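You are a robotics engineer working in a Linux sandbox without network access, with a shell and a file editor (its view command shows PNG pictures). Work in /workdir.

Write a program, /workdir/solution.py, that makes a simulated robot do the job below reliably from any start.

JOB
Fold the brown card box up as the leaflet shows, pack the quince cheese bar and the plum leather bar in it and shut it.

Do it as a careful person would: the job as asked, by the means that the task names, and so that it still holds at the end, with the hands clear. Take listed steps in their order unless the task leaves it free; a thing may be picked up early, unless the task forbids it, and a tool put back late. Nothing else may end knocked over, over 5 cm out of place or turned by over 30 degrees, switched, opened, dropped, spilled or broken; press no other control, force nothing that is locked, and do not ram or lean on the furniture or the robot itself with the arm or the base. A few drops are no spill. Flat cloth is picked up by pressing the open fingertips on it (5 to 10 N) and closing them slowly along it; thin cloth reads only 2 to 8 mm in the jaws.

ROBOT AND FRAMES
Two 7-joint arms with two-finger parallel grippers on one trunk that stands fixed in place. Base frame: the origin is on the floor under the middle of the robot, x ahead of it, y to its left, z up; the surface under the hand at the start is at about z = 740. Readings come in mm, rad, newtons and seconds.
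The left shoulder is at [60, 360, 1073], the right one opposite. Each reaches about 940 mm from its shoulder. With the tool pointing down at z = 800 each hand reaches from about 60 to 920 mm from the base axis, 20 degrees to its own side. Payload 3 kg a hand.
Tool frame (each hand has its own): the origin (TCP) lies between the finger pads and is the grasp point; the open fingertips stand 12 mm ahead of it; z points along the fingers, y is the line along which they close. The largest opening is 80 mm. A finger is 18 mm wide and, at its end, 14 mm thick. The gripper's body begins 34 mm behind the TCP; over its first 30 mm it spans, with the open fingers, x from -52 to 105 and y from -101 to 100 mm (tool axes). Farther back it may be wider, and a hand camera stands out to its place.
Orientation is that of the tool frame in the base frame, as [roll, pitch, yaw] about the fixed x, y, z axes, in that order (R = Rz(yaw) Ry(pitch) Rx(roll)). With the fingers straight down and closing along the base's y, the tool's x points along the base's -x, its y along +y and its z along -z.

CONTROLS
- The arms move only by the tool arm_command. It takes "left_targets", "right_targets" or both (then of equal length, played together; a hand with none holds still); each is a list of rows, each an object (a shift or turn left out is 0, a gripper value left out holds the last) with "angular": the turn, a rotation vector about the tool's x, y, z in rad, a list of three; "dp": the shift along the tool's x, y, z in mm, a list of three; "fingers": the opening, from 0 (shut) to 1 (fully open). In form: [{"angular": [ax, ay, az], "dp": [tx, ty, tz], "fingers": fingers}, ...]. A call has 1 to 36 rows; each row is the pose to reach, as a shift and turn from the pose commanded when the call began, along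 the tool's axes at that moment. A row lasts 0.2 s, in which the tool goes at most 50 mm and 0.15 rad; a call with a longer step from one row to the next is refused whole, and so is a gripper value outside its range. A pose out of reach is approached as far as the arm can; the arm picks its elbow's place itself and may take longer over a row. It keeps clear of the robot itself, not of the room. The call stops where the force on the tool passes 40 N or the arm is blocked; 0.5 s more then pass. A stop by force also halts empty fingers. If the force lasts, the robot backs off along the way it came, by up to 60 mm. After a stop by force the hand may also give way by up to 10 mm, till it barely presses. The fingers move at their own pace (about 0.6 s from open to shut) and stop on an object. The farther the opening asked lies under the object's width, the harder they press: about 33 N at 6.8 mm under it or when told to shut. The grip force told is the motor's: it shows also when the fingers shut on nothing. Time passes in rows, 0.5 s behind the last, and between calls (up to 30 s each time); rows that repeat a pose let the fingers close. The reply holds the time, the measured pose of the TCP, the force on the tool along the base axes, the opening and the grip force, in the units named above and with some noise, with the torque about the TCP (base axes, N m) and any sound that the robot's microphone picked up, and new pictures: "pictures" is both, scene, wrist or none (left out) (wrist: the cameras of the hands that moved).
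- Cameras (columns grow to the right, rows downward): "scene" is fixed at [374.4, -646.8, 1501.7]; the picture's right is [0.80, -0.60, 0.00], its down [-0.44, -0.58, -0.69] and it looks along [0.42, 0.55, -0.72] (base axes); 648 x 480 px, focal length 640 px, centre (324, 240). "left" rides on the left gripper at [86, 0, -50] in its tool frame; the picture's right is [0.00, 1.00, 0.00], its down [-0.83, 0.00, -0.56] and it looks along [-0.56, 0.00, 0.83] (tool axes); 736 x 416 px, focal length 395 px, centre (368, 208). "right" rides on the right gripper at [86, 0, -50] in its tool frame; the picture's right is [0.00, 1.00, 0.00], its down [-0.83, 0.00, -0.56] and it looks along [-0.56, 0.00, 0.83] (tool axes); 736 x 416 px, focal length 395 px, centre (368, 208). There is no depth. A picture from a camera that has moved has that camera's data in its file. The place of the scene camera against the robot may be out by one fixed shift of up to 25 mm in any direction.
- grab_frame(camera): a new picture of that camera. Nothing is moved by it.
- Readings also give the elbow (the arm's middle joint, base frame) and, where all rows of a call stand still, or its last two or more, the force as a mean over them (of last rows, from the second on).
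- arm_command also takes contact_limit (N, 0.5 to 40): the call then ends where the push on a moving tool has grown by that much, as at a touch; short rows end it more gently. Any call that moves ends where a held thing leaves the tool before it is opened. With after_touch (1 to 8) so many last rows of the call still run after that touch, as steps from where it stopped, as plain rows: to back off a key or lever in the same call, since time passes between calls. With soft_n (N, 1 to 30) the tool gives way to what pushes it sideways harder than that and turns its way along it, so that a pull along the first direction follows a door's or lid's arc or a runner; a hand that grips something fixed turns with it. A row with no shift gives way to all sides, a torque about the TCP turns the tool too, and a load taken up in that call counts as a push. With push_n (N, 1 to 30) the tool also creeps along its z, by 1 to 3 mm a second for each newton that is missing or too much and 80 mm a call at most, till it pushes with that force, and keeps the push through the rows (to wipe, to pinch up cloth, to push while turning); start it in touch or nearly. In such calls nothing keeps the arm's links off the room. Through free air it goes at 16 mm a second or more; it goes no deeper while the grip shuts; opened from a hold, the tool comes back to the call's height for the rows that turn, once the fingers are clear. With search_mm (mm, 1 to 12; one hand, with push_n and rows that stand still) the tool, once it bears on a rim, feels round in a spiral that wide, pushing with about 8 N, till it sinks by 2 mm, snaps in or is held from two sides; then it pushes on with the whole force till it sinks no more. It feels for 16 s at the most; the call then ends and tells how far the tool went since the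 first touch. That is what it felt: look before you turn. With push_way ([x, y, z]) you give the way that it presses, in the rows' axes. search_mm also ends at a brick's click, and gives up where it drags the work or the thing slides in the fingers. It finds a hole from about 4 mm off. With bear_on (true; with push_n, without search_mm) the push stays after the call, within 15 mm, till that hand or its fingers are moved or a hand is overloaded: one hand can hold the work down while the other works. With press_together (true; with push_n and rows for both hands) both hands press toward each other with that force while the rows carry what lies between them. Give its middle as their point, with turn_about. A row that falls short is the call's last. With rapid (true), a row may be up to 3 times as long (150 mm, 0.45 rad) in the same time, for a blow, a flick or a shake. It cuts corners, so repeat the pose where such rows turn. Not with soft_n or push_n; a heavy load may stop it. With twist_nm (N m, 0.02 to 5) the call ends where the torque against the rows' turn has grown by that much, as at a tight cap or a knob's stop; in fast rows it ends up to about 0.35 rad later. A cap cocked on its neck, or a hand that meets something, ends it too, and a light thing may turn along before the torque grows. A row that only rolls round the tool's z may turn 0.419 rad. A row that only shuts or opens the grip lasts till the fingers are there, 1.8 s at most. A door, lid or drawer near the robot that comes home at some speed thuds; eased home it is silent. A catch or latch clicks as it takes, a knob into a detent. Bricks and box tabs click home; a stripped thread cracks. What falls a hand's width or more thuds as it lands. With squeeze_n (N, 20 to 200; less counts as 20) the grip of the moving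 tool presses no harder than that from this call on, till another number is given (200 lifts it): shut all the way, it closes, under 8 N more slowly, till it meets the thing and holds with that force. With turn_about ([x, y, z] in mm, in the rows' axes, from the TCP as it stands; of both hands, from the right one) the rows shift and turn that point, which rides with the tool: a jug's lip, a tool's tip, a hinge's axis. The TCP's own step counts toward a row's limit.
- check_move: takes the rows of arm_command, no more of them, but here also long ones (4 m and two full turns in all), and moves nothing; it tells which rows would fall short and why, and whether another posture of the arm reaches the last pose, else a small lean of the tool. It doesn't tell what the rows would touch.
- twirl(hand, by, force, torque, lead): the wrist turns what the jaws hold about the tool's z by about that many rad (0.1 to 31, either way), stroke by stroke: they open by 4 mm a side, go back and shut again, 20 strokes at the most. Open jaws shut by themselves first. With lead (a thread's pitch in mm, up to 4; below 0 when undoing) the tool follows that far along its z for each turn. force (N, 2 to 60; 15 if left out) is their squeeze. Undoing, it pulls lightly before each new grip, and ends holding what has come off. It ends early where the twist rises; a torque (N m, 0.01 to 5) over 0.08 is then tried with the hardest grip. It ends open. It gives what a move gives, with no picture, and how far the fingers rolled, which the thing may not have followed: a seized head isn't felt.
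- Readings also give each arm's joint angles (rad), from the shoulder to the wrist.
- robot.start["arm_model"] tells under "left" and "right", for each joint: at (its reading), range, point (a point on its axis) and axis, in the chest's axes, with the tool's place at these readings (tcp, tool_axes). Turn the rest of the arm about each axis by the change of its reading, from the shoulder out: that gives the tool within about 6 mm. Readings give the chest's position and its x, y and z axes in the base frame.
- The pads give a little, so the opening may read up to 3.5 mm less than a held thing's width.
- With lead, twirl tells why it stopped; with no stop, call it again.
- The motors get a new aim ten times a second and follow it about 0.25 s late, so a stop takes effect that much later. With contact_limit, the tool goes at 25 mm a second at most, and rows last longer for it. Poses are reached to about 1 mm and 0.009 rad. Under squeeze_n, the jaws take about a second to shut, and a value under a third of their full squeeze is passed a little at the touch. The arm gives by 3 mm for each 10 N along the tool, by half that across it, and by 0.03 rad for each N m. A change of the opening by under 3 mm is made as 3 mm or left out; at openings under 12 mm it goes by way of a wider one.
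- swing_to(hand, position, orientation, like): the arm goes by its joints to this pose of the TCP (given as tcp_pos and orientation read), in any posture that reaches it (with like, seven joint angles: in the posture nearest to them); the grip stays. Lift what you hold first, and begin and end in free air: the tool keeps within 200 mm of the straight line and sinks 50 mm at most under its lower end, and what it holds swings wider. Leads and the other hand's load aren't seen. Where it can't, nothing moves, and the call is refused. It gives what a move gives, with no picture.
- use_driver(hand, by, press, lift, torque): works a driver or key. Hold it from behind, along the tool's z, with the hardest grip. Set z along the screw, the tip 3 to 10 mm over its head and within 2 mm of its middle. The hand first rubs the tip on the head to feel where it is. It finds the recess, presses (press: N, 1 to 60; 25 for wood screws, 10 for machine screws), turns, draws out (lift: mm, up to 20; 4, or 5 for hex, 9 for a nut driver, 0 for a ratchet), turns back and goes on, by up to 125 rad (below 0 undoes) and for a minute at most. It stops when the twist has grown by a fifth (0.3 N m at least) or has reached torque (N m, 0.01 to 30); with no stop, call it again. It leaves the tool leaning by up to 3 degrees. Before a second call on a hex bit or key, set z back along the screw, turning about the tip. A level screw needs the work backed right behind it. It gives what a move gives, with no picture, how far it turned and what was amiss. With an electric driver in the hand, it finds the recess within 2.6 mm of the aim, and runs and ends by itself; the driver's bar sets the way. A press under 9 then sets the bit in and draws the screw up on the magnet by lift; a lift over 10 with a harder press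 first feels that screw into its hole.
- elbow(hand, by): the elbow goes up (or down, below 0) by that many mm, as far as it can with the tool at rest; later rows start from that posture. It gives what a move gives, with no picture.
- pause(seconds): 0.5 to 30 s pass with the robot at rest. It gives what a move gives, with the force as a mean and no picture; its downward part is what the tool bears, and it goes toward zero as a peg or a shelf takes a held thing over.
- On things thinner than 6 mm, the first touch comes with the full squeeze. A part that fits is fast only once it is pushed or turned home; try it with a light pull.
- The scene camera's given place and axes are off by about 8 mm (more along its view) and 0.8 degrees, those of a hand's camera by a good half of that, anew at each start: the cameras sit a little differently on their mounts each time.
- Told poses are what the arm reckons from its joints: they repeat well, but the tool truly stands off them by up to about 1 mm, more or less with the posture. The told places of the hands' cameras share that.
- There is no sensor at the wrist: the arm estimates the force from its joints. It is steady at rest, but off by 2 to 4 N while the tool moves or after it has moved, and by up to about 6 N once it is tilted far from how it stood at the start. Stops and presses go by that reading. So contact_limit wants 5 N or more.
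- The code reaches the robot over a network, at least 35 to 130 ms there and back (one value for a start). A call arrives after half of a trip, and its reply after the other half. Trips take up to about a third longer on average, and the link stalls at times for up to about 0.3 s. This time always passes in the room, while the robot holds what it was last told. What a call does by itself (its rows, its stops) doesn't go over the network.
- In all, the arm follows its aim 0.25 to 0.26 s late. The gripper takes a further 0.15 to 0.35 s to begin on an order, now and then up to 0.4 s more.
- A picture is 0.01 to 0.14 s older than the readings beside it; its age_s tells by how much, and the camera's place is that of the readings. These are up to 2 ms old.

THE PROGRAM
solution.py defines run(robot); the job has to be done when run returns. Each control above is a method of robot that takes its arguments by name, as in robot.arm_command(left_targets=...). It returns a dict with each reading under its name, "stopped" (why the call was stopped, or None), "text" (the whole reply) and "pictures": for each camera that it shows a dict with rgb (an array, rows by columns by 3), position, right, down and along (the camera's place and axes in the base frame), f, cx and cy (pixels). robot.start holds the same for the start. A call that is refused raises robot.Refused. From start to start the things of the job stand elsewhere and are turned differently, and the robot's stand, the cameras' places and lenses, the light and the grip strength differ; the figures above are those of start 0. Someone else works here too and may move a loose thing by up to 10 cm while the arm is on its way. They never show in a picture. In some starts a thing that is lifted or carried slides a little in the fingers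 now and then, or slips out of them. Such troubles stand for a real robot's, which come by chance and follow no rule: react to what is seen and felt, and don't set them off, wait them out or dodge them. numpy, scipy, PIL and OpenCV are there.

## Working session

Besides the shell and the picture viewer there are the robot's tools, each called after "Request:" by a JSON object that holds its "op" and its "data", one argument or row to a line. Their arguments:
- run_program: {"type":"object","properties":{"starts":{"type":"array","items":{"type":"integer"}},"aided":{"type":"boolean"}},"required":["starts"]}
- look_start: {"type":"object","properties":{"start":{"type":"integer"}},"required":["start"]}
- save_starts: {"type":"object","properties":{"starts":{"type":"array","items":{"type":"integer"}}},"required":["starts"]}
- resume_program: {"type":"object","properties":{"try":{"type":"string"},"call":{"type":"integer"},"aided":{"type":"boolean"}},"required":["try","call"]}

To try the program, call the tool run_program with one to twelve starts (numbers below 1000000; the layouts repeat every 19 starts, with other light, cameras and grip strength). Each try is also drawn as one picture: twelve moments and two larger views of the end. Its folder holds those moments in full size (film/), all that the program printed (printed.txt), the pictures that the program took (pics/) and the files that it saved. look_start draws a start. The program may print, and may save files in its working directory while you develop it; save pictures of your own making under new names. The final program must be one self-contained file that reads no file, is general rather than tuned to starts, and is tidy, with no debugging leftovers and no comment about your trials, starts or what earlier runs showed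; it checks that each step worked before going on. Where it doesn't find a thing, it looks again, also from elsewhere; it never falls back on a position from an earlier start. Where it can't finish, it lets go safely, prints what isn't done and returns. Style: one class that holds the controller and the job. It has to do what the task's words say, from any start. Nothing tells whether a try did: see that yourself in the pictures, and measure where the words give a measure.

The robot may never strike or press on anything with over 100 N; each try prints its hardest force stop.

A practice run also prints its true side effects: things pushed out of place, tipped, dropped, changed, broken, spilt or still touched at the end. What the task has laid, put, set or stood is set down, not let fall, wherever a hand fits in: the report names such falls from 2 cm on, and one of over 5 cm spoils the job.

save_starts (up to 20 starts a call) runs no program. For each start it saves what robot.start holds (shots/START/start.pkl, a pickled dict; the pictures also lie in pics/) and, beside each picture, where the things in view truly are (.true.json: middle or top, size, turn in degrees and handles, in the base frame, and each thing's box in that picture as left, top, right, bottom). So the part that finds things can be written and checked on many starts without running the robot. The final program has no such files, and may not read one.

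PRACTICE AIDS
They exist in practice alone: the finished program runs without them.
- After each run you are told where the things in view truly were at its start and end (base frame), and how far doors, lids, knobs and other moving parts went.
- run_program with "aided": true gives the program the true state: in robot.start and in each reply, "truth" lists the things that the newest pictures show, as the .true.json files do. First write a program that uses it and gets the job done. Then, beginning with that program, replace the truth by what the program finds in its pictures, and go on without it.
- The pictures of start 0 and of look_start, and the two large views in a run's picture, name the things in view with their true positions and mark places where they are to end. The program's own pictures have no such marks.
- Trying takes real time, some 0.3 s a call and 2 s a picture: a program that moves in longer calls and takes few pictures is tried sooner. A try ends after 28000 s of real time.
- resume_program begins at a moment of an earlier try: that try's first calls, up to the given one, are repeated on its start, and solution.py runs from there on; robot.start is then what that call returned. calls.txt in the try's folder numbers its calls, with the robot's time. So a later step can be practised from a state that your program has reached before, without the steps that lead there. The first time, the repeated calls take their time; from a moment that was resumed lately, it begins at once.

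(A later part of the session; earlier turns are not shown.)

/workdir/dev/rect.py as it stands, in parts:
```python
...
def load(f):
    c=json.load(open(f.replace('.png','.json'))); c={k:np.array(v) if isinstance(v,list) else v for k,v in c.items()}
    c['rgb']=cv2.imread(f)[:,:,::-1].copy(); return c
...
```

Request:
{"op": "run_program", "data": {
  "starts": [2112,2113,2114,2115,2116,2117,2118,2121,2138,2158,2179,2200]
}}

```text
start 2112: the program ran to its end; ended at 850 s after 394 calls; force stops 0; side effects: none; picture: runs/062_start2112/film.png
truly, at the start (base frame, mm): brown card box middle [684.0, -155.0, 741.0], turned 155.0 degrees; quince cheese bar middle [582.0, 165.0, 750.0], turned 53.0 degrees; brown card box inside top [684.0, -157.0, 743.0], turned 155.0 degrees; plum leather bar middle [766.0, 88.0, 750.0], turned 106.0 degrees; brown card box back wall middle [637.0, -255.0, 741.0], turned to -0.0 degrees (shut 90.0, open 0.0); brown card box lid middle [592.0, -351.0, 741.0], turned to -0.0 degrees (shut 90.0, open 0.0); brown card box right lid wing middle [495.0, -309.0, 741.0], turned to 0.0 degrees (shut 90.0, open 0.0); brown card box right back ear middle [533.0, -206.0, 741.0], turned to 0.0 degrees (shut 90.0, open 0.0); brown card box left lid wing middle [686.0, -399.0, 741.0], turned to 0.0 degrees (shut 90.0, open 0.0); brown card box left back ear middle [742.0, -304.0, 741.0], turned to 0.0 degrees (shut 90.0, open 0.0); brown card box lid flap middle [549.0, -442.0, 741.0], turned to 0.0 degrees (shut 90.0, open 0.0); brown card box right side middle [580.0, -106.0, 741.0], turned to 0.0 degrees (shut 90.0, open 0.0); brown card box left side middle [789.0, -204.0, 741.0], turned to 0.0 degrees (shut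 90.0, open 0.0); brown card box right front ear middle [628.0, -4.0, 741.0], turned to -0.0 degrees (shut 90.0, open 0.0); brown card box front wall middle [732.0, -55.0, 741.0], turned to -0.0 degrees (shut 90.0, open 0.0); brown card box wall top middle [743.0, -30.0, 741.0], turned to -0.0 degrees (shut 90.0, open 0.0)
truly, at the end (base frame, mm): brown card box wall top middle [617.0, 281.0, 790.0], turned to 81.0 degrees (shut 90.0, open 0.0); brown card box front wall middle [617.0, 284.0, 766.0], turned to 89.5 degrees (shut 90.0, open 0.0); brown card box inner wall middle [617.0, 277.0, 767.0], turned to 98.0 degrees (shut 90.0, open 0.0); brown card box lid flap middle [617.0, 273.0, 768.0], turned to 86.8 degrees (shut 90.0, open 0.0); brown card box lid middle [618.0, 191.0, 789.0], turned to 92.9 degrees (shut 90.0, open 0.0); brown card box right lid wing middle [531.0, 193.0, 770.0], turned to 92.3 degrees (shut 90.0, open 0.0); brown card box right side middle [526.0, 197.0, 766.0], turned to 89.3 degrees (shut 90.0, open 0.0); brown card box left side middle [709.0, 198.0, 766.0], turned to 89.5 degrees (shut 90.0, open 0.0); brown card box back wall middle [618.0, 110.0, 766.0], turned to 87.7 degrees (shut 90.0, open 0.0)
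truly, parts that move: brown card box back wall turns from 90 (shut) to 0 (open) degrees: -0 at the start, -0.5 to 90.5 on the way, 87.7 at the end; brown card box lid turns from 90 (shut) to 0 (open) degrees: -0 at the start, -2.3 to 92.9 on the way, 92.9 at the end; brown card box right lid wing turns from 90 (shut) to 0 (open) degrees: 0 at the start, 0 to 155.7 on the way, 92.3 at the end; brown card box right back ear turns from 90 (shut) to 0 (open) degrees: 0 at the start, -29.3 to 146.9 on the way, 89.4 at the end; brown card box left lid wing turns from 90 (shut) to 0 (open) degrees: 0 at the start, 0 to 156.8 on the way, 92.8 at the end; brown card box left back ear turns from 90 (shut) to 0 (open) degrees: 0 at the start, -27.6 to 147.7 on the way, 89.4 at the end; brown card box lid flap turns from 90 (shut) to 0 (open) degrees: 0 at the start, 0 to 109.6 on the way, 86.8 at the end; brown card box right side turns from 90 (shut) to 0 (open) degrees: 0 at the start, 0 to 147.2 on the way, 89.3 at the end
The box is folded, packed and shut.

start 2113: the program ran to its end; ended at 866 s after 394 calls; force stops 0; side effects: none; picture: runs/062_start2113/film.png
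truly, at the start (base frame, mm): brown card box middle [691.0, -253.0, 741.0], turned 155.0 degrees; quince cheese bar middle [600.0, 0.0, 750.0], turned -157.0 degrees; brown card box inside top [690.0, -255.0, 743.0], turned 155.0 degrees; plum leather bar middle [768.0, 26.0, 750.0], turned 27.0 degrees; brown card box right lid wing middle [503.0, -408.0, 741.0], turned to 0.0 degrees (shut 90.0, open 0.0); brown card box right back ear middle [540.0, -305.0, 741.0], turned to 0.0 degrees (shut 90.0, open 0.0); brown card box right front ear middle [633.0, -103.0, 741.0], turned to -0.0 degrees (shut 90.0, open 0.0); brown card box lid middle [600.0, -449.0, 741.0], turned to 0.0 degrees (shut 90.0, open 0.0); brown card box right side middle [586.0, -205.0, 741.0], turned to 0.0 degrees (shut 90.0, open 0.0); brown card box back wall middle [644.0, -354.0, 741.0], turned to -0.0 degrees (shut 90.0, open 0.0); brown card box lid flap middle [558.0, -541.0, 741.0], turned to 0.0 degrees (shut 90.0, open 0.0); brown card box inner wall middle [760.0, -103.0, 741.0], turned to 0.0 degrees (shut 90.0, open 0.0); brown card box wall top middle [749.0, -128.0, 741.0], turned to -0.0 degrees (shut 90.0, open 0.0); brown card box front wall middle [737.0, -152.0, 741.0], turned to -0.0 degrees (shut 90.0, open 0.0)
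truly, at the end (base frame, mm): brown card box wall top middle [614.0, 285.0, 790.0], turned to 81.4 degrees (shut 90.0, open 0.0); brown card box front wall middle [614.0, 289.0, 766.0], turned to 89.5 degrees (shut 90.0, open 0.0); brown card box inner wall middle [614.0, 281.0, 767.0], turned to 97.6 degrees (shut 90.0, open 0.0); brown card box lid flap middle [614.0, 277.0, 769.0], turned to 86.8 degrees (shut 90.0, open 0.0); brown card box lid middle [614.0, 195.0, 789.0], turned to 92.9 degrees (shut 90.0, open 0.0); brown card box right lid wing middle [528.0, 197.0, 770.0], turned to 93.3 degrees (shut 90.0, open 0.0); brown card box right side middle [522.0, 201.0, 766.0], turned to 89.3 degrees (shut 90.0, open 0.0); brown card box left lid wing middle [700.0, 198.0, 770.0], turned to 93.3 degrees (shut 90.0, open 0.0); brown card box left side middle [706.0, 202.0, 766.0], turned to 89.5 degrees (shut 90.0, open 0.0); brown card box back wall middle [615.0, 114.0, 766.0], turned to 87.5 degrees (shut 90.0, open 0.0)
truly, parts that move: brown card box right lid wing turns from 90 (shut) to 0 (open) degrees: 0 at the start, 0 to 156.9 on the way, 93.3 at the end; brown card box right back ear turns from 90 (shut) to 0 (open) degrees: 0 at the start, -29.4 to 146.9 on the way, 89.4 at the end; brown card box right front ear turns from 90 (shut) to 0 (open) degrees: -0 at the start, -28.9 to 146.9 on the way, 89.6 at the end; brown card box lid turns from 90 (shut) to 0 (open) degrees: 0 at the start, -2.3 to 92.9 on the way, 92.9 at the end; brown card box right side turns from 90 (shut) to 0 (open) degrees: 0 at the start, 0 to 148.5 on the way, 89.3 at the end; brown card box back wall turns from 90 (shut) to 0 (open) degrees: -0 at the start, -0.6 to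 90.5 on the way, 87.5 at the end; brown card box lid flap turns from 90 (shut) to 0 (open) degrees: 0 at the start, -0.1 to 108.9 on the way, 86.8 at the end; brown card box inner wall turns from 90 (shut) to 0 (open) degrees: 0 at the start, 0 to 112.8 on the way, 97.6 at the end
The box is folded, packed and shut.

start 2114: the program ran to its end; ended at 860 s after 386 calls; force stops 1, the hardest at 40 N; side effects: none; picture: runs/062_start2114/film.png
truly, at the start (base frame, mm): brown card box middle [702.0, -107.0, 741.0], turned 175.0 degrees; quince cheese bar middle [687.0, 233.0, 750.0], turned 85.0 degrees; brown card box inside top [702.0, -109.0, 743.0], turned 175.0 degrees; plum leather bar middle [808.0, 105.0, 750.0], turned -5.0 degrees; brown card box right lid wing middle [578.0, -317.0, 741.0], turned to 0.0 degrees (shut 90.0, open 0.0); brown card box lid middle [683.0, -322.0, 741.0], turned to 0.0 degrees (shut 90.0, open 0.0); brown card box right back ear middle [577.0, -207.0, 741.0], turned to 0.0 degrees (shut 90.0, open 0.0); brown card box lid flap middle [675.0, -423.0, 741.0], turned to 0.0 degrees (shut 90.0, open 0.0); brown card box back wall middle [692.0, -217.0, 741.0], turned to -0.0 degrees (shut 90.0, open 0.0); brown card box left lid wing middle [788.0, -334.0, 741.0], turned to 0.0 degrees (shut 90.0, open 0.0); brown card box right side middle [586.0, -97.0, 741.0], turned to 0.0 degrees (shut 90.0, open 0.0); brown card box left back ear middle [807.0, -226.0, 741.0], turned to 0.0 degrees (shut 90.0, open 0.0); brown card box inner wall middle [716.0, 58.0, 741.0], turned to 0.0 degrees (shut 90.0, open 0.0); brown card box right front ear middle [596.0, 15.0, 741.0], turned to -0.0 degrees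 (shut 90.0, open 0.0); brown card box wall top middle [713.0, 31.0, 741.0], turned to -0.0 degrees (shut 90.0, open 0.0); brown card box left side middle [817.0, -117.0, 741.0], turned to 0.0 degrees (shut 90.0, open 0.0)
truly, at the end (base frame, mm): brown card box wall top middle [612.0, 284.0, 790.0], turned to 86.3 degrees (shut 90.0, open 0.0); brown card box front wall middle [612.0, 287.0, 766.0], turned to 89.4 degrees (shut 90.0, open 0.0); brown card box inner wall middle [612.0, 280.0, 766.0], turned to 92.8 degrees (shut 90.0, open 0.0); brown card box lid flap middle [612.0, 276.0, 769.0], turned to 87.9 degrees (shut 90.0, open 0.0); brown card box lid middle [614.0, 194.0, 789.0], turned to 92.0 degrees (shut 90.0, open 0.0); brown card box right lid wing middle [528.0, 196.0, 770.0], turned to 93.6 degrees (shut 90.0, open 0.0); brown card box right side middle [522.0, 199.0, 766.0], turned to 89.2 degrees (shut 90.0, open 0.0); brown card box left lid wing middle [700.0, 199.0, 770.0], turned to 91.5 degrees (shut 90.0, open 0.0); brown card box left side middle [706.0, 202.0, 766.0], turned to 89.4 degrees (shut 90.0, open 0.0); brown card box back wall middle [616.0, 113.0, 766.0], turned to 88.5 degrees (shut 90.0, open 0.0)
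truly, parts that move: brown card box right lid wing turns from 90 (shut) to 0 (open) degrees: 0 at the start, 0 to 157.8 on the way, 93.6 at the end; brown card box lid turns from 90 (shut) to 0 (open) degrees: 0 at the start, -2.3 to 92 on the way, 92 at the end; brown card box right back ear turns from 90 (shut) to 0 (open) degrees: 0 at the start, -27.9 to 147.3 on the way, 89.5 at the end; brown card box lid flap turns from 90 (shut) to 0 (open) degrees: 0 at the start, 0 to 107.9 on the way, 87.9 at the end; brown card box back wall turns from 90 (shut) to 0 (open) degrees: -0 at the start, -1 to 90.5 on the way, 88.5 at the end; brown card box left lid wing turns from 90 (shut) to 0 (open) degrees: 0 at the start, 0 to 154.4 on the way, 91.5 at the end; brown card box right side turns from 90 (shut) to 0 (open) degrees: 0 at the start, 0 to 146.4 on the way, 89.2 at the end; brown card box left back ear turns from 90 (shut) to 0 (open) degrees: 0 at the start, -30.3 to 147 on the way, 89.5 at the end
The box is folded, packed and shut.

start 2115: the program ran to its end; ended at 884 s after 410 calls; force stops 2, the hardest at 40 N; side effects: none; picture: runs/062_start2115/film.png
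truly, at the start (base frame, mm): brown card box middle [675.0, -325.0, 741.0], turned 157.0 degrees; quince cheese bar middle [661.0, -36.0, 750.0], turned -21.0 degrees; brown card box inside top [675.0, -326.0, 743.0], turned 157.0 degrees; plum leather bar middle [848.0, -23.0, 750.0], turned -107.0 degrees; brown card box right back ear middle [526.0, -382.0, 741.0], turned to 0.0 degrees (shut 90.0, open 0.0); brown card box right side middle [569.0, -280.0, 741.0], turned to 0.0 degrees (shut 90.0, open 0.0); brown card box right lid wing middle [493.0, -486.0, 741.0], turned to 0.0 degrees (shut 90.0, open 0.0); brown card box back wall middle [632.0, -427.0, 741.0], turned to -0.0 degrees (shut 90.0, open 0.0); brown card box right front ear middle [613.0, -176.0, 741.0], turned to -0.0 degrees (shut 90.0, open 0.0); brown card box lid middle [592.0, -524.0, 741.0], turned to -0.0 degrees (shut 90.0, open 0.0); brown card box front wall middle [718.0, -223.0, 741.0], turned to -0.0 degrees (shut 90.0, open 0.0); brown card box wall top middle [729.0, -197.0, 741.0], turned to -0.0 degrees (shut 90.0, open 0.0); brown card box lid flap middle [552.0, -617.0, 741.0], turned to 0.0 degrees (shut 90.0, open 0.0); brown card box inner wall middle [739.0, -173.0, 741.0], turned to -0.0 degrees (shut 90.0, open 0.0); brown card box left back ear middle [739.0, -471.0, 741.0], turned to 0.0 degrees (shut 90.0, open 0.0)
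truly, at the end (base frame, mm): brown card box wall top middle [615.0, 284.0, 790.0], turned to 82.4 degrees (shut 90.0, open 0.0); brown card box front wall middle [615.0, 287.0, 766.0], turned to 89.4 degrees (shut 90.0, open 0.0); brown card box inner wall middle [615.0, 280.0, 767.0], turned to 96.7 degrees (shut 90.0, open 0.0); brown card box lid flap middle [615.0, 275.0, 768.0], turned to 86.5 degrees (shut 90.0, open 0.0); brown card box lid middle [616.0, 193.0, 789.0], turned to 93.2 degrees (shut 90.0, open 0.0); brown card box right lid wing middle [529.0, 195.0, 770.0], turned to 91.3 degrees (shut 90.0, open 0.0); brown card box right side middle [524.0, 199.0, 766.0], turned to 89.3 degrees (shut 90.0, open 0.0); brown card box left side middle [708.0, 201.0, 766.0], turned to 89.4 degrees (shut 90.0, open 0.0); brown card box back wall middle [617.0, 113.0, 766.0], turned to 87.4 degrees (shut 90.0, open 0.0); leaflet middle [989.0, -344.0, 873.0], turned -94.0 degrees
truly, parts that move: brown card box right back ear turns from 90 (shut) to 0 (open) degrees: 0 at the start, -40.4 to 146.9 on the way, 89.5 at the end; brown card box right side turns from 90 (shut) to 0 (open) degrees: 0 at the start, 0 to 149.9 on the way, 89.3 at the end; brown card box right lid wing turns from 90 (shut) to 0 (open) degrees: 0 at the start, 0 to 153.9 on the way, 91.3 at the end; brown card box back wall turns from 90 (shut) to 0 (open) degrees: -0 at the start, -0.1 to 90.5 on the way, 87.4 at the end; brown card box right front ear turns from 90 (shut) to 0 (open) degrees: -0 at the start, -40.4 to 147.5 on the way, 89.6 at the end; brown card box lid turns from 90 (shut) to 0 (open) degrees: -0 at the start, -2.3 to 93.2 on the way, 93.2 at the end; brown card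 box front wall turns from 90 (shut) to 0 (open) degrees: -0 at the start, -2.2 to 90.8 on the way, 89.4 at the end; brown card box wall top turns from 90 (shut) to 0 (open) degrees: -0 at the start, -0.1 to 98.2 on the way, 82.4 at the end
While a side is not bent: the right hand was stopped: stopped in row 5 (right hand): the force on the tool passed its limit at 40 N (the readings are from after the stop); the commanded pose is now the measured one
The box is folded, packed and shut.

start 2116: the program ran to its end; ended at 873 s after 412 calls; force stops 1, the hardest at 40 N; side effects: none; picture: runs/062_start2116/film.png
truly, at the start (base frame, mm): brown card box middle [701.0, -189.0, 741.0], turned -178.0 degrees; quince cheese bar middle [660.0, 140.0, 750.0], turned -129.0 degrees; brown card box inside top [701.0, -190.0, 743.0], turned -178.0 degrees; plum leather bar middle [882.0, 165.0, 750.0], turned 116.0 degrees; brown card box right side middle [585.0, -193.0, 741.0], turned to 0.0 degrees (shut 90.0, open 0.0); brown card box right back ear middle [590.0, -303.0, 741.0], turned to 0.0 degrees (shut 90.0, open 0.0); brown card box back wall middle [705.0, -299.0, 741.0], turned to -0.0 degrees (shut 90.0, open 0.0); brown card box right front ear middle [581.0, -81.0, 741.0], turned to -0.0 degrees (shut 90.0, open 0.0); brown card box front wall middle [696.0, -78.0, 741.0], turned to -0.0 degrees (shut 90.0, open 0.0); brown card box wall top middle [695.0, -51.0, 741.0], turned to -0.0 degrees (shut 90.0, open 0.0); brown card box right lid wing middle [604.0, -412.0, 741.0], turned to 0.0 degrees (shut 90.0, open 0.0); brown card box left side middle [816.0, -184.0, 741.0], turned to 0.0 degrees (shut 90.0, open 0.0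); brown card box lid middle [709.0, -405.0, 741.0], turned to 0.0 degrees (shut 90.0, open 0.0); brown card box inner wall middle [694.0, -24.0, 741.0], turned to 0.0 degrees (shut 90.0, open 0.0); brown card box left back ear middle [820.0, -294.0, 741.0], turned to 0.0 degrees (shut 90.0, open 0.0); brown card box left front ear middle [812.0, -72.0, 741.0], turned to -0.0 degrees (shut 90.0, open 0.0)
truly, at the end (base frame, mm): brown card box wall top middle [611.0, 282.0, 790.0], turned to 79.0 degrees (shut 90.0, open 0.0); brown card box front wall middle [611.0, 285.0, 766.0], turned to 89.5 degrees (shut 90.0, open 0.0); brown card box inner wall middle [611.0, 278.0, 767.0], turned to 100.0 degrees (shut 90.0, open 0.0); brown card box lid flap middle [611.0, 275.0, 768.0], turned to 89.3 degrees (shut 90.0, open 0.0); brown card box lid middle [612.0, 193.0, 789.0], turned to 90.9 degrees (shut 90.0, open 0.0); brown card box right lid wing middle [526.0, 195.0, 770.0], turned to 91.9 degrees (shut 90.0, open 0.0); brown card box right side middle [521.0, 197.0, 766.0], turned to 89.2 degrees (shut 90.0, open 0.0); brown card box left side middle [704.0, 200.0, 766.0], turned to 89.2 degrees (shut 90.0, open 0.0); brown card box back wall middle [614.0, 112.0, 766.0], turned to 89.7 degrees (shut 90.0, open 0.0)
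truly, parts that move: brown card box right side turns from 90 (shut) to 0 (open) degrees: 0 at the start, 0 to 150.1 on the way, 89.2 at the end; brown card box right back ear turns from 90 (shut) to 0 (open) degrees: 0 at the start, -41.7 to 147.5 on the way, 89.6 at the end; brown card box back wall turns from 90 (shut) to 0 (open) degrees: -0 at the start, -0.5 to 90.5 on the way, 89.7 at the end; brown card box right front ear turns from 90 (shut) to 0 (open) degrees: -0 at the start, -41.7 to 147 on the way, 89.6 at the end; brown card box front wall turns from 90 (shut) to 0 (open) degrees: -0 at the start, -1.4 to 90.7 on the way, 89.5 at the end; brown card box wall top turns from 90 (shut) to 0 (open) degrees: -0 at the start, -0 to 98.1 on the way, 79 at the end; brown card box right lid wing turns from 90 (shut) to 0 (open) degrees: 0 at the start, 0 to 154.9 on the way, 91.9 at the end; brown card box left side turns from 90 (shut) to 0 (open) degrees: 0 at the start, 0 to 148.5 on the way, 89.2 at the end
The box is folded, packed and shut.

start 2117: the program ran to its end; ended at 838 s after 385 calls; force stops 1, the hardest at 40 N; side effects: none; picture: runs/062_start2117/film.png
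truly, at the start (base frame, mm): brown card box middle [699.0, -195.0, 741.0], turned 180.0 degrees; quince cheese bar middle [585.0, 155.0, 750.0], turned 87.0 degrees; brown card box inside top [699.0, -196.0, 743.0], turned 180.0 degrees; plum leather bar middle [702.0, 111.0, 750.0], turned 79.0 degrees; brown card box right back ear middle [583.0, -304.0, 741.0], turned to 0.0 degrees (shut 90.0, open 0.0); brown card box right lid wing middle [592.0, -413.0, 741.0], turned to 0.0 degrees (shut 90.0, open 0.0); brown card box back wall middle [699.0, -305.0, 741.0], turned to -0.0 degrees (shut 90.0, open 0.0); brown card box lid middle [698.0, -411.0, 741.0], turned to 0.0 degrees (shut 90.0, open 0.0); brown card box right side middle [584.0, -194.0, 741.0], turned to 0.0 degrees (shut 90.0, open 0.0); brown card box inner wall middle [700.0, -30.0, 741.0], turned to 0.0 degrees (shut 90.0, open 0.0); brown card box lid flap middle [697.0, -512.0, 741.0], turned to 0.0 degrees (shut 90.0, open 0.0); brown card box left back ear middle [814.0, -306.0, 741.0], turned to 0.0 degrees (shut 90.0, open 0.0); brown card box left lid wing middle [804.0, -415.0, 741.0], turned to 0.0 degrees (shut 90.0, open 0.0); brown card box wall top middle [700.0, -56.0, 741.0], turned to -0.0 degrees (shut 90.0, open 0.0); brown card box right front ear middle [585.0, -81.0, 741.0], turned to -0.0 degrees (shut 90.0, open 0.0); brown card box front wall middle [700.0, -84.0, 741.0], turned to -0.0 degrees (shut 90.0, open 0.0)
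truly, at the end (base frame, mm): brown card box wall top middle [611.0, 282.0, 790.0], turned to 81.7 degrees (shut 90.0, open 0.0); brown card box front wall middle [611.0, 286.0, 766.0], turned to 89.5 degrees (shut 90.0, open 0.0); brown card box inner wall middle [611.0, 278.0, 767.0], turned to 97.3 degrees (shut 90.0, open 0.0); brown card box lid flap middle [611.0, 274.0, 768.0], turned to 86.5 degrees (shut 90.0, open 0.0); brown card box lid middle [611.0, 192.0, 789.0], turned to 93.2 degrees (shut 90.0, open 0.0); brown card box right lid wing middle [525.0, 194.0, 770.0], turned to 92.7 degrees (shut 90.0, open 0.0); brown card box right side middle [519.0, 198.0, 766.0], turned to 89.3 degrees (shut 90.0, open 0.0); brown card box left side middle [703.0, 199.0, 766.0], turned to 89.5 degrees (shut 90.0, open 0.0); brown card box back wall middle [611.0, 111.0, 766.0], turned to 87.4 degrees (shut 90.0, open 0.0); leaflet middle [995.0, -297.0, 873.0], turned -86.0 degrees
truly, parts that move: brown card box right back ear turns from 90 (shut) to 0 (open) degrees: 0 at the start, -30 to 147.4 on the way, 89.5 at the end; brown card box right lid wing turns from 90 (shut) to 0 (open) degrees: 0 at the start, 0 to 156.8 on the way, 92.7 at the end; brown card box back wall turns from 90 (shut) to 0 (open) degrees: -0 at the start, -0.9 to 90.5 on the way, 87.4 at the end; brown card box lid turns from 90 (shut) to 0 (open) degrees: 0 at the start, -2.3 to 93.2 on the way, 93.2 at the end; brown card box right side turns from 90 (shut) to 0 (open) degrees: 0 at the start, 0 to 148.7 on the way, 89.3 at the end; brown card box inner wall turns from 90 (shut) to 0 (open) degrees: 0 at the start, 0 to 109 on the way, 97.3 at the end; brown card box lid flap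 turns from 90 (shut) to 0 (open) degrees: 0 at the start, -0.1 to 104.2 on the way, 86.5 at the end; brown card box left back ear turns from 90 (shut) to 0 (open) degrees: 0 at the start, -35.7 to 147.5 on the way, 89.4 at the end
While a side is not bent: the right hand was stopped: stopped in row 1 (right hand): the force on the tool passed its limit at 40 N (the readings are from after the stop); the commanded pose is now the measured one
The box is folded, packed and shut.

start 2118: the program ran to its end; ended at 857 s after 388 calls; force stops 0; side effects: none; picture: runs/062_start2118/film.png
truly, at the start (base frame, mm): brown card box middle [701.0, -274.0, 741.0], turned 148.0 degrees; quince cheese bar middle [710.0, -15.0, 750.0], turned -58.0 degrees; brown card box inside top [700.0, -275.0, 743.0], turned 148.0 degrees; plum leather bar middle [911.0, -126.0, 750.0], turned -66.0 degrees; brown card box right lid wing middle [496.0, -405.0, 741.0], turned to 0.0 degrees (shut 90.0, open 0.0); brown card box right back ear middle [545.0, -307.0, 741.0], turned to 0.0 degrees (shut 90.0, open 0.0); brown card box right front ear middle [662.0, -118.0, 741.0], turned to -0.0 degrees (shut 90.0, open 0.0); brown card box lid middle [587.0, -458.0, 741.0], turned to 0.0 degrees (shut 90.0, open 0.0); brown card box lid flap middle [534.0, -544.0, 741.0], turned to 0.0 degrees (shut 90.0, open 0.0); brown card box back wall middle [643.0, -368.0, 741.0], turned to -0.0 degrees (shut 90.0, open 0.0); brown card box inner wall middle [788.0, -134.0, 741.0], turned to -0.0 degrees (shut 90.0, open 0.0); brown card box right side middle [603.0, -213.0, 741.0], turned to 0.0 degrees (shut 90.0, open 0.0); brown card box wall top middle [774.0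, -157.0, 741.0], turned to -0.0 degrees (shut 90.0, open 0.0); brown card box front wall middle [760.0, -180.0, 741.0], turned to -0.0 degrees (shut 90.0, open 0.0)
truly, at the end (base frame, mm): brown card box wall top middle [615.0, 284.0, 790.0], turned to 81.2 degrees (shut 90.0, open 0.0); brown card box front wall middle [614.0, 288.0, 766.0], turned to 89.5 degrees (shut 90.0, open 0.0); brown card box inner wall middle [615.0, 280.0, 767.0], turned to 97.9 degrees (shut 90.0, open 0.0); brown card box lid flap middle [615.0, 276.0, 769.0], turned to 88.1 degrees (shut 90.0, open 0.0); brown card box lid middle [616.0, 195.0, 789.0], turned to 91.8 degrees (shut 90.0, open 0.0); brown card box right lid wing middle [529.0, 196.0, 770.0], turned to 91.2 degrees (shut 90.0, open 0.0); brown card box right side middle [524.0, 199.0, 766.0], turned to 89.2 degrees (shut 90.0, open 0.0); brown card box left side middle [707.0, 202.0, 766.0], turned to 89.2 degrees (shut 90.0, open 0.0); brown card box back wall middle [617.0, 114.0, 766.0], turned to 88.6 degrees (shut 90.0, open 0.0)
truly, parts that move: brown card box right lid wing turns from 90 (shut) to 0 (open) degrees: 0 at the start, 0 to 153.6 on the way, 91.2 at the end; brown card box right back ear turns from 90 (shut) to 0 (open) degrees: 0 at the start, -27.9 to 147.2 on the way, 89.5 at the end; brown card box right front ear turns from 90 (shut) to 0 (open) degrees: -0 at the start, -27.9 to 147.3 on the way, 89.6 at the end; brown card box lid turns from 90 (shut) to 0 (open) degrees: 0 at the start, -2.1 to 91.8 on the way, 91.8 at the end; brown card box lid flap turns from 90 (shut) to 0 (open) degrees: 0 at the start, -0.1 to 108.4 on the way, 88.1 at the end; brown card box back wall turns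 from 90 (shut) to 0 (open) degrees: -0 at the start, -1 to 90.5 on the way, 88.6 at the end; brown card box inner wall turns from 90 (shut) to 0 (open) degrees: -0 at the start, -0 to 110.3 on the way, 97.9 at the end; brown card box right side turns from 90 (shut) to 0 (open) degrees: 0 at the start, 0 to 146.2 on the way, 89.2 at the end
The box is folded, packed and shut.

start 2121: the program ran to its end; ended at 898 s after 408 calls; force stops 1, the hardest at 40 N; side effects: none; picture: runs/062_start2121/film.png
truly, at the start (base frame, mm): brown card box middle [701.0, -136.0, 741.0], turned 177.0 degrees; quince cheese bar middle [732.0, 117.0, 750.0], turned -113.0 degrees; brown card box inside top [701.0, -138.0, 743.0], turned 177.0 degrees; plum leather bar middle [885.0, 94.0, 750.0], turned 111.0 degrees; brown card box right lid wing middle [585.0, -350.0, 741.0], turned to 0.0 degrees (shut 90.0, open 0.0); brown card box lid middle [691.0, -352.0, 741.0], turned to 0.0 degrees (shut 90.0, open 0.0); brown card box right back ear middle [581.0, -240.0, 741.0], turned to 0.0 degrees (shut 90.0, open 0.0); brown card box back wall middle [696.0, -246.0, 741.0], turned to -0.0 degrees (shut 90.0, open 0.0); brown card box lid flap middle [686.0, -453.0, 741.0], turned to 0.0 degrees (shut 90.0, open 0.0); brown card box left lid wing middle [796.0, -360.0, 741.0], turned to 0.0 degrees (shut 90.0, open 0.0); brown card box right side middle [586.0, -130.0, 741.0], turned to 0.0 degrees (shut 90.0, open 0.0); brown card box left back ear middle [811.0, -252.0, 741.0], turned to 0.0 degrees (shut 90.0, open 0.0); brown card box inner wall middle [709.0, 29.0, 741.0], turned to 0.0 degrees (shut 90.0, open 0.0); brown card box left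 side middle [817.0, -142.0, 741.0], turned to 0.0 degrees (shut 90.0, open 0.0); brown card box wall top middle [708.0, 2.0, 741.0], turned to -0.0 degrees (shut 90.0, open 0.0); brown card box right front ear middle [591.0, -18.0, 741.0], turned to -0.0 degrees (shut 90.0, open 0.0)
truly, at the end (base frame, mm): brown card box wall top middle [613.0, 284.0, 790.0], turned to 79.5 degrees (shut 90.0, open 0.0); brown card box front wall middle [613.0, 287.0, 766.0], turned to 89.5 degrees (shut 90.0, open 0.0); brown card box inner wall middle [613.0, 280.0, 767.0], turned to 99.5 degrees (shut 90.0, open 0.0); brown card box lid flap middle [613.0, 276.0, 767.0], turned to 86.2 degrees (shut 90.0, open 0.0); brown card box lid middle [614.0, 193.0, 788.0], turned to 93.5 degrees (shut 90.0, open 0.0); brown card box right lid wing middle [528.0, 195.0, 769.0], turned to 92.9 degrees (shut 90.0, open 0.0); brown card box right side middle [522.0, 199.0, 766.0], turned to 89.4 degrees (shut 90.0, open 0.0); brown card box left lid wing middle [700.0, 197.0, 769.0], turned to 93.0 degrees (shut 90.0, open 0.0); brown card box left side middle [705.0, 201.0, 766.0], turned to 89.4 degrees (shut 90.0, open 0.0); brown card box back wall middle [614.0, 113.0, 766.0], turned to 87.5 degrees (shut 90.0, open 0.0)
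truly, parts that move: brown card box right lid wing turns from 90 (shut) to 0 (open) degrees: 0 at the start, 0 to 156.9 on the way, 92.9 at the end; brown card box lid turns from 90 (shut) to 0 (open) degrees: 0 at the start, -2.5 to 93.5 on the way, 93.5 at the end; brown card box right back ear turns from 90 (shut) to 0 (open) degrees: 0 at the start, -37.9 to 147.4 on the way, 89.6 at the end; brown card box back wall turns from 90 (shut) to 0 (open) degrees: -0 at the start, -1.2 to 90.5 on the way, 87.5 at the end; brown card box lid flap turns from 90 (shut) to 0 (open) degrees: 0 at the start, 0 to 106.4 on the way, 86.2 at the end; brown card box left lid wing turns from 90 (shut) to 0 (open) degrees: 0 at the start, -0.6 to 157.3 on the way, 93 at the end; brown card box right side turns from 90 (shut) to 0 (open) degrees: 0 at the start, 0 to 150.6 on the way, 89.4 at the end; brown card box left back ear turns from 90 (shut) to 0 (open) degrees: 0 at the start, -30.3 to 146.5 on the way, 89.5 at the end
While a side is not bent: the right hand was stopped: stopped in row 13 (right hand): the force on the tool passed its limit at 40 N (the readings are from after the stop); the commanded pose is now the measured one
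The box is folded, packed and shut.

start 2138: the program ran to its end; ended at 907 s after 403 calls; force stops 0; side effects: none; picture: runs/062_start2138/film.png
truly, at the start (base frame, mm): brown card box middle [691.0, -227.0, 741.0], turned -158.0 degrees; quince cheese bar middle [692.0, 91.0, 750.0], turned -135.0 degrees; brown card box inside top [692.0, -229.0, 743.0], turned -158.0 degrees; plum leather bar middle [870.0, 74.0, 750.0], turned 106.0 degrees; brown card box right side middle [584.0, -270.0, 741.0], turned to 0.0 degrees (shut 90.0, open 0.0); brown card box right back ear middle [625.0, -372.0, 741.0], turned to 0.0 degrees (shut 90.0, open 0.0); brown card box inner wall middle [630.0, -74.0, 741.0], turned to 0.0 degrees (shut 90.0, open 0.0); brown card box right front ear middle [542.0, -166.0, 741.0], turned to -0.0 degrees (shut 90.0, open 0.0); brown card box wall top middle [640.0, -99.0, 741.0], turned to -0.0 degrees (shut 90.0, open 0.0); brown card box right lid wing middle [674.0, -470.0, 741.0], turned to 0.0 degrees (shut 90.0, open 0.0); brown card box front wall middle [650.0, -124.0, 741.0], turned to -0.0 degrees (shut 90.0, open 0.0); brown card box left front ear middle [757.0, -80.0, 741.0], turned to -0.0 degrees (shut 90.0, open 0.0); brown card box back wall middle [732.0, -330.0, 741.0], turned to -0.0 degrees (shut 90.0, open 0.0); brown card box lid middle [771.0, -428.0, 741.0], turned to 0.0 degrees (shut 90.0, open 0.0)
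truly, at the end (base frame, mm): brown card box wall top middle [613.0, 282.0, 790.0], turned to 81.4 degrees (shut 90.0, open 0.0); brown card box front wall middle [613.0, 286.0, 766.0], turned to 89.5 degrees (shut 90.0, open 0.0); brown card box inner wall middle [613.0, 279.0, 767.0], turned to 97.7 degrees (shut 90.0, open 0.0); brown card box lid flap middle [613.0, 274.0, 768.0], turned to 86.4 degrees (shut 90.0, open 0.0); brown card box lid middle [613.0, 192.0, 788.0], turned to 93.3 degrees (shut 90.0, open 0.0); brown card box right lid wing middle [527.0, 195.0, 770.0], turned to 92.2 degrees (shut 90.0, open 0.0); brown card box right side middle [521.0, 199.0, 766.0], turned to 89.3 degrees (shut 90.0, open 0.0); brown card box left lid wing middle [699.0, 195.0, 770.0], turned to 91.6 degrees (shut 90.0, open 0.0); brown card box left side middle [705.0, 199.0, 766.0], turned to 89.6 degrees (shut 90.0, open 0.0); brown card box back wall middle [613.0, 111.0, 766.0], turned to 87.4 degrees (shut 90.0, open 0.0); leaflet middle [1004.0, -303.0, 873.0], turned -73.0 degrees
truly, parts that move: brown card box right side turns from 90 (shut) to 0 (open) degrees: 0 at the start, 0 to 147.2 on the way, 89.3 at the end; brown card box right back ear turns from 90 (shut) to 0 (open) degrees: 0 at the start, -29.2 to 147 on the way, 89.6 at the end; brown card box inner wall turns from 90 (shut) to 0 (open) degrees: 0 at the start, 0 to 109.4 on the way, 97.7 at the end; brown card box right front ear turns from 90 (shut) to 0 (open) degrees: -0 at the start, -29.3 to 147.3 on the way, 89.6 at the end; brown card box wall top turns from 90 (shut) to 0 (open) degrees: -0 at the start, -0.1 to 97.8 on the way, 81.4 at the end; brown card box right lid wing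 turns from 90 (shut) to 0 (open) degrees: 0 at the start, 0 to 155.8 on the way, 92.2 at the end; brown card box front wall turns from 90 (shut) to 0 (open) degrees: -0 at the start, -1.2 to 90.7 on the way, 89.5 at the end; brown card box left front ear turns from 90 (shut) to 0 (open) degrees: -0 at the start, -32.9 to 147.5 on the way, 89.6 at the end
The box is folded, packed and shut.

start 2158: the program ran to its end; ended at 890 s after 401 calls; force stops 1, the hardest at 40 N; side effects: none; picture: runs/062_start2158/film.png
truly, at the start (base frame, mm): brown card box middle [674.0, -275.0, 741.0], turned -173.0 degrees; quince cheese bar middle [681.0, 17.0, 750.0], turned -25.0 degrees; brown card box inside top [674.0, -277.0, 743.0], turned -173.0 degrees; plum leather bar middle [819.0, 15.0, 750.0], turned 47.0 degrees; brown card box right side middle [559.0, -289.0, 741.0], turned to 0.0 degrees (shut 90.0, open 0.0); brown card box right back ear middle [573.0, -398.0, 741.0], turned to 0.0 degrees (shut 90.0, open 0.0); brown card box back wall middle [687.0, -385.0, 741.0], turned to -0.0 degrees (shut 90.0, open 0.0); brown card box right front ear middle [546.0, -177.0, 741.0], turned to -0.0 degrees (shut 90.0, open 0.0); brown card box right lid wing middle [595.0, -506.0, 741.0], turned to 0.0 degrees (shut 90.0, open 0.0); brown card box lid middle [700.0, -490.0, 741.0], turned to 0.0 degrees (shut 90.0, open 0.0); brown card box front wall middle [661.0, -165.0, 741.0], turned to -0.0 degrees (shut 90.0, open 0.0); brown card box wall top middle [657.0, -138.0, 741.0], turned to -0.0 degrees (shut 90.0, open 0.0); brown card box inner wall middle [654.0, -111.0, 741.0], turned to 0.0 degrees (shut 90.0, open 0.0);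 brown card box left side middle [789.0, -261.0, 741.0], turned to 0.0 degrees (shut 90.0, open 0.0); brown card box left back ear middle [802.0, -371.0, 741.0], turned to 0.0 degrees (shut 90.0, open 0.0); brown card box lid flap middle [712.0, -590.0, 741.0], turned to 0.0 degrees (shut 90.0, open 0.0)
truly, at the end (base frame, mm): brown card box wall top middle [614.0, 282.0, 790.0], turned to 80.6 degrees (shut 90.0, open 0.0); brown card box front wall middle [614.0, 285.0, 766.0], turned to 89.5 degrees (shut 90.0, open 0.0); brown card box inner wall middle [614.0, 278.0, 767.0], turned to 98.4 degrees (shut 90.0, open 0.0); brown card box lid flap middle [614.0, 273.0, 767.0], turned to 86.3 degrees (shut 90.0, open 0.0); brown card box lid middle [614.0, 191.0, 788.0], turned to 93.4 degrees (shut 90.0, open 0.0); brown card box right lid wing middle [528.0, 194.0, 770.0], turned to 92.8 degrees (shut 90.0, open 0.0); brown card box right side middle [522.0, 198.0, 766.0], turned to 89.3 degrees (shut 90.0, open 0.0); brown card box left lid wing middle [701.0, 194.0, 770.0], turned to 91.2 degrees (shut 90.0, open 0.0); brown card box left side middle [706.0, 198.0, 766.0], turned to 89.5 degrees (shut 90.0, open 0.0); brown card box back wall middle [614.0, 110.0, 766.0], turned to 87.4 degrees (shut 90.0, open 0.0)
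truly, parts that move: brown card box right side turns from 90 (shut) to 0 (open) degrees: 0 at the start, 0 to 149.8 on the way, 89.3 at the end; brown card box right back ear turns from 90 (shut) to 0 (open) degrees: 0 at the start, -35 to 146.8 on the way, 89.4 at the end; brown card box back wall turns from 90 (shut) to 0 (open) degrees: -0 at the start, -1 to 90.5 on the way, 87.4 at the end; brown card box right front ear turns from 90 (shut) to 0 (open) degrees: -0 at the start, -34.4 to 147 on the way, 89.6 at the end; brown card box right lid wing turns from 90 (shut) to 0 (open) degrees: 0 at the start, 0 to 156.9 on the way, 92.8 at the end; brown card box lid turns from 90 (shut) to 0 (open) degrees: 0 at the start, -2.2 to 93.4 on the way, 93.4 at the end; brown card box front wall turns from 90 (shut) to 0 (open) degrees: -0 at the start, -0.6 to 90.7 on the way, 89.5 at the end; brown card box wall top turns from 90 (shut) to 0 (open) degrees: -0 at the start, -0.1 to 98 on the way, 80.6 at the end
While a side does not stand: the right hand was stopped: stopped in row 23 (right hand): the force on the tool passed its limit at 40 N (the readings are from after the stop); the commanded pose is now the measured one
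The box is folded, packed and shut.

start 2179: the program ran to its end; ended at 846 s after 386 calls; force stops 0; side effects: none; picture: runs/062_start2179/film.png
truly, at the start (base frame, mm): brown card box middle [701.0, -148.0, 741.0], turned -174.0 degrees; quince cheese bar middle [667.0, 112.0, 750.0], turned 122.0 degrees; brown card box inside top [701.0, -149.0, 743.0], turned -174.0 degrees; plum leather bar middle [899.0, 167.0, 750.0], turned -5.0 degrees; brown card box right back ear middle [599.0, -270.0, 741.0], turned to 0.0 degrees (shut 90.0, open 0.0); brown card box right side middle [586.0, -161.0, 741.0], turned to 0.0 degrees (shut 90.0, open 0.0); brown card box right lid wing middle [620.0, -377.0, 741.0], turned to 0.0 degrees (shut 90.0, open 0.0); brown card box inner wall middle [683.0, 16.0, 741.0], turned to 0.0 degrees (shut 90.0, open 0.0); brown card box back wall middle [713.0, -258.0, 741.0], turned to -0.0 degrees (shut 90.0, open 0.0); brown card box right front ear middle [574.0, -49.0, 741.0], turned to -0.0 degrees (shut 90.0, open 0.0); brown card box wall top middle [686.0, -10.0, 741.0], turned to -0.0 degrees (shut 90.0, open 0.0); brown card box lid middle [725.0, -363.0, 741.0], turned to 0.0 degrees (shut 90.0, open 0.0); brown card box front wall middle [689.0, -38.0, 741.0], turned to -0.0 degrees (shut 90.0, open 0.0); brown card box left front ear middle [804.0, -23.0, 741.0], turned to -0.0 degrees (shut 90.0, open 0.0); brown card box left back ear middle [828.0, -245.0, 741.0], turned to 0.0 degrees (shut 90.0, open 0.0); brown card box left side middle [816.0, -135.0, 741.0], turned to 0.0 degrees (shut 90.0, open 0.0)
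truly, at the end (base frame, mm): brown card box wall top middle [661.0, 283.0, 790.0], turned to 79.7 degrees (shut 90.0, open 0.0); brown card box front wall middle [661.0, 286.0, 766.0], turned to 89.5 degrees (shut 90.0, open 0.0); brown card box inner wall middle [661.0, 279.0, 767.0], turned to 99.3 degrees (shut 90.0, open 0.0); brown card box lid flap middle [661.0, 275.0, 768.0], turned to 87.1 degrees (shut 90.0, open 0.0); brown card box lid middle [662.0, 192.0, 789.0], turned to 92.7 degrees (shut 90.0, open 0.0); brown card box right lid wing middle [576.0, 194.0, 770.0], turned to 93.2 degrees (shut 90.0, open 0.0); brown card box right side middle [570.0, 198.0, 766.0], turned to 89.3 degrees (shut 90.0, open 0.0); brown card box left side middle [754.0, 200.0, 766.0], turned to 89.3 degrees (shut 90.0, open 0.0); brown card box back wall middle [663.0, 112.0, 766.0], turned to 87.9 degrees (shut 90.0, open 0.0)
truly, parts that move: brown card box right back ear turns from 90 (shut) to 0 (open) degrees: 0 at the start, -40.3 to 146.6 on the way, 89.4 at the end; brown card box right side turns from 90 (shut) to 0 (open) degrees: 0 at the start, 0 to 149.7 on the way, 89.3 at the end; brown card box right lid wing turns from 90 (shut) to 0 (open) degrees: 0 at the start, 0 to 157.2 on the way, 93.2 at the end; brown card box inner wall turns from 90 (shut) to 0 (open) degrees: 0 at the start, 0 to 110.5 on the way, 99.3 at the end; brown card box back wall turns from 90 (shut) to 0 (open) degrees: -0 at the start, -0.4 to 90.5 on the way, 87.9 at the end; brown card box right front ear turns from 90 (shut) to 0 (open) degrees: -0 at the start, -40.4 to 147.1 on the way, 89.6 at the end; brown card box wall top turns from 90 (shut) to 0 (open) degrees: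 -0 at the start, -0.1 to 97.7 on the way, 79.7 at the end; brown card box lid turns from 90 (shut) to 0 (open) degrees: 0 at the start, -2.3 to 92.7 on the way, 92.7 at the end
The box is folded, packed and shut.

start 2200: the program ran to its end; ended at 808 s after 382 calls; force stops 1, the hardest at 40 N; side effects: none; picture: runs/062_start2200/film.png
truly, at the start (base frame, mm): brown card box middle [716.0, -325.0, 741.0], turned 177.0 degrees; quince cheese bar middle [699.0, 141.0, 750.0], turned -130.0 degrees; brown card box inside top [716.0, -327.0, 743.0], turned 177.0 degrees; plum leather bar middle [646.0, -64.0, 750.0], turned 0.0 degrees; brown card box right back ear middle [595.0, -429.0, 741.0], turned to 0.0 degrees (shut 90.0, open 0.0); brown card box right side middle [601.0, -319.0, 741.0], turned to 0.0 degrees (shut 90.0, open 0.0); brown card box right lid wing middle [599.0, -538.0, 741.0], turned to 0.0 degrees (shut 90.0, open 0.0); brown card box back wall middle [710.0, -436.0, 741.0], turned to -0.0 degrees (shut 90.0, open 0.0); brown card box right front ear middle [607.0, -206.0, 741.0], turned to -0.0 degrees (shut 90.0, open 0.0); brown card box lid middle [705.0, -541.0, 741.0], turned to 0.0 degrees (shut 90.0, open 0.0); brown card box front wall middle [722.0, -214.0, 741.0], turned to -0.0 degrees (shut 90.0, open 0.0); brown card box inner wall middle [725.0, -160.0, 741.0], turned to 0.0 degrees (shut 90.0, open 0.0); brown card box wall top middle [724.0, -187.0, 741.0], turned to -0.0 degrees (shut 90.0, open 0.0); brown card box left back ear middle [826.0, -441.0, 741.0], turned to 0.0 degrees (shut 90.0, open 0.0); brown card box left side middle [832.0, -331.0, 741.0], turned to 0.0 degrees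 (shut 90.0, open 0.0); brown card box lid flap middle [699.0, -642.0, 741.0], turned to 0.0 degrees (shut 90.0, open 0.0)
truly, at the end (base frame, mm): brown card box wall top middle [614.0, 282.0, 790.0], turned to 81.6 degrees (shut 90.0, open 0.0); brown card box front wall middle [614.0, 285.0, 766.0], turned to 89.5 degrees (shut 90.0, open 0.0); brown card box inner wall middle [613.0, 278.0, 767.0], turned to 97.4 degrees (shut 90.0, open 0.0); brown card box lid flap middle [613.0, 273.0, 768.0], turned to 86.4 degrees (shut 90.0, open 0.0); brown card box lid middle [613.0, 191.0, 788.0], turned to 93.3 degrees (shut 90.0, open 0.0); brown card box right lid wing middle [527.0, 195.0, 770.0], turned to 92.6 degrees (shut 90.0, open 0.0); brown card box right side middle [521.0, 199.0, 766.0], turned to 89.3 degrees (shut 90.0, open 0.0); brown card box left side middle [705.0, 197.0, 766.0], turned to 89.3 degrees (shut 90.0, open 0.0); brown card box back wall middle [612.0, 110.0, 766.0], turned to 87.4 degrees (shut 90.0, open 0.0); leaflet middle [1008.0, -380.0, 873.0], turned -77.0 degrees
truly, parts that move: brown card box right back ear turns from 90 (shut) to 0 (open) degrees: 0 at the start, -27.9 to 146.8 on the way, 89.6 at the end; brown card box right side turns from 90 (shut) to 0 (open) degrees: 0 at the start, 0 to 146.5 on the way, 89.3 at the end; brown card box right lid wing turns from 90 (shut) to 0 (open) degrees: 0 at the start, 0 to 156.3 on the way, 92.6 at the end; brown card box back wall turns from 90 (shut) to 0 (open) degrees: -0 at the start, -0.8 to 90.5 on the way, 87.4 at the end; brown card box right front ear turns from 90 (shut) to 0 (open) degrees: -0 at the start, -27.9 to 147.2 on the way, 89.6 at the end; brown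 card box lid turns from 90 (shut) to 0 (open) degrees: 0 at the start, -2.3 to 93.3 on the way, 93.3 at the end; brown card box front wall turns from 90 (shut) to 0 (open) degrees: -0 at the start, -2.7 to 90.7 on the way, 89.5 at the end; brown card box inner wall turns from 90 (shut) to 0 (open) degrees: 0 at the start, 0 to 109.6 on the way, 97.4 at the end
While a side is not bent: the right hand was stopped: stopped in row 3 (right hand): the force on the tool passed its limit at 40 N (the readings are from after the stop); the commanded pose is now the measured one
The box is folded, packed and shut.
```

```bash
cd /workdir; cmp solution.py runs/062_start2200/solution.py && echo same; python3 - <<'EOF'
import cv2,numpy as np,glob,json
tiles=[]
for d in sorted(glob.glob('runs/062_start*')):
    fs=sorted(f for f in glob.glob(d+'/pics/*_left.png') if '/000_' not in f)
    J=[json.load(open(f[:-3]+'json')) for f in fs]
    packed=[f for f,j in zip(fs,J) if abs(j['position'][2]-1000)<12 and j['along'][0]>.35 and 60<j['position'][1]<200][-1]
    pair=[cv2.resize(cv2.imread(f),(400,226)) for f in (packed,fs[-1])]
    cv2.putText(pair[0],d[-4:],(6,22),0,.7,(0,255,255),2); tiles.append(np.hstack(pair))
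cv2.imwrite('pics/end062.png',np.vstack([np.hstack(tiles[i:i+2]) for i in range(0,12,2)]))
EOF
```

```text
same
```

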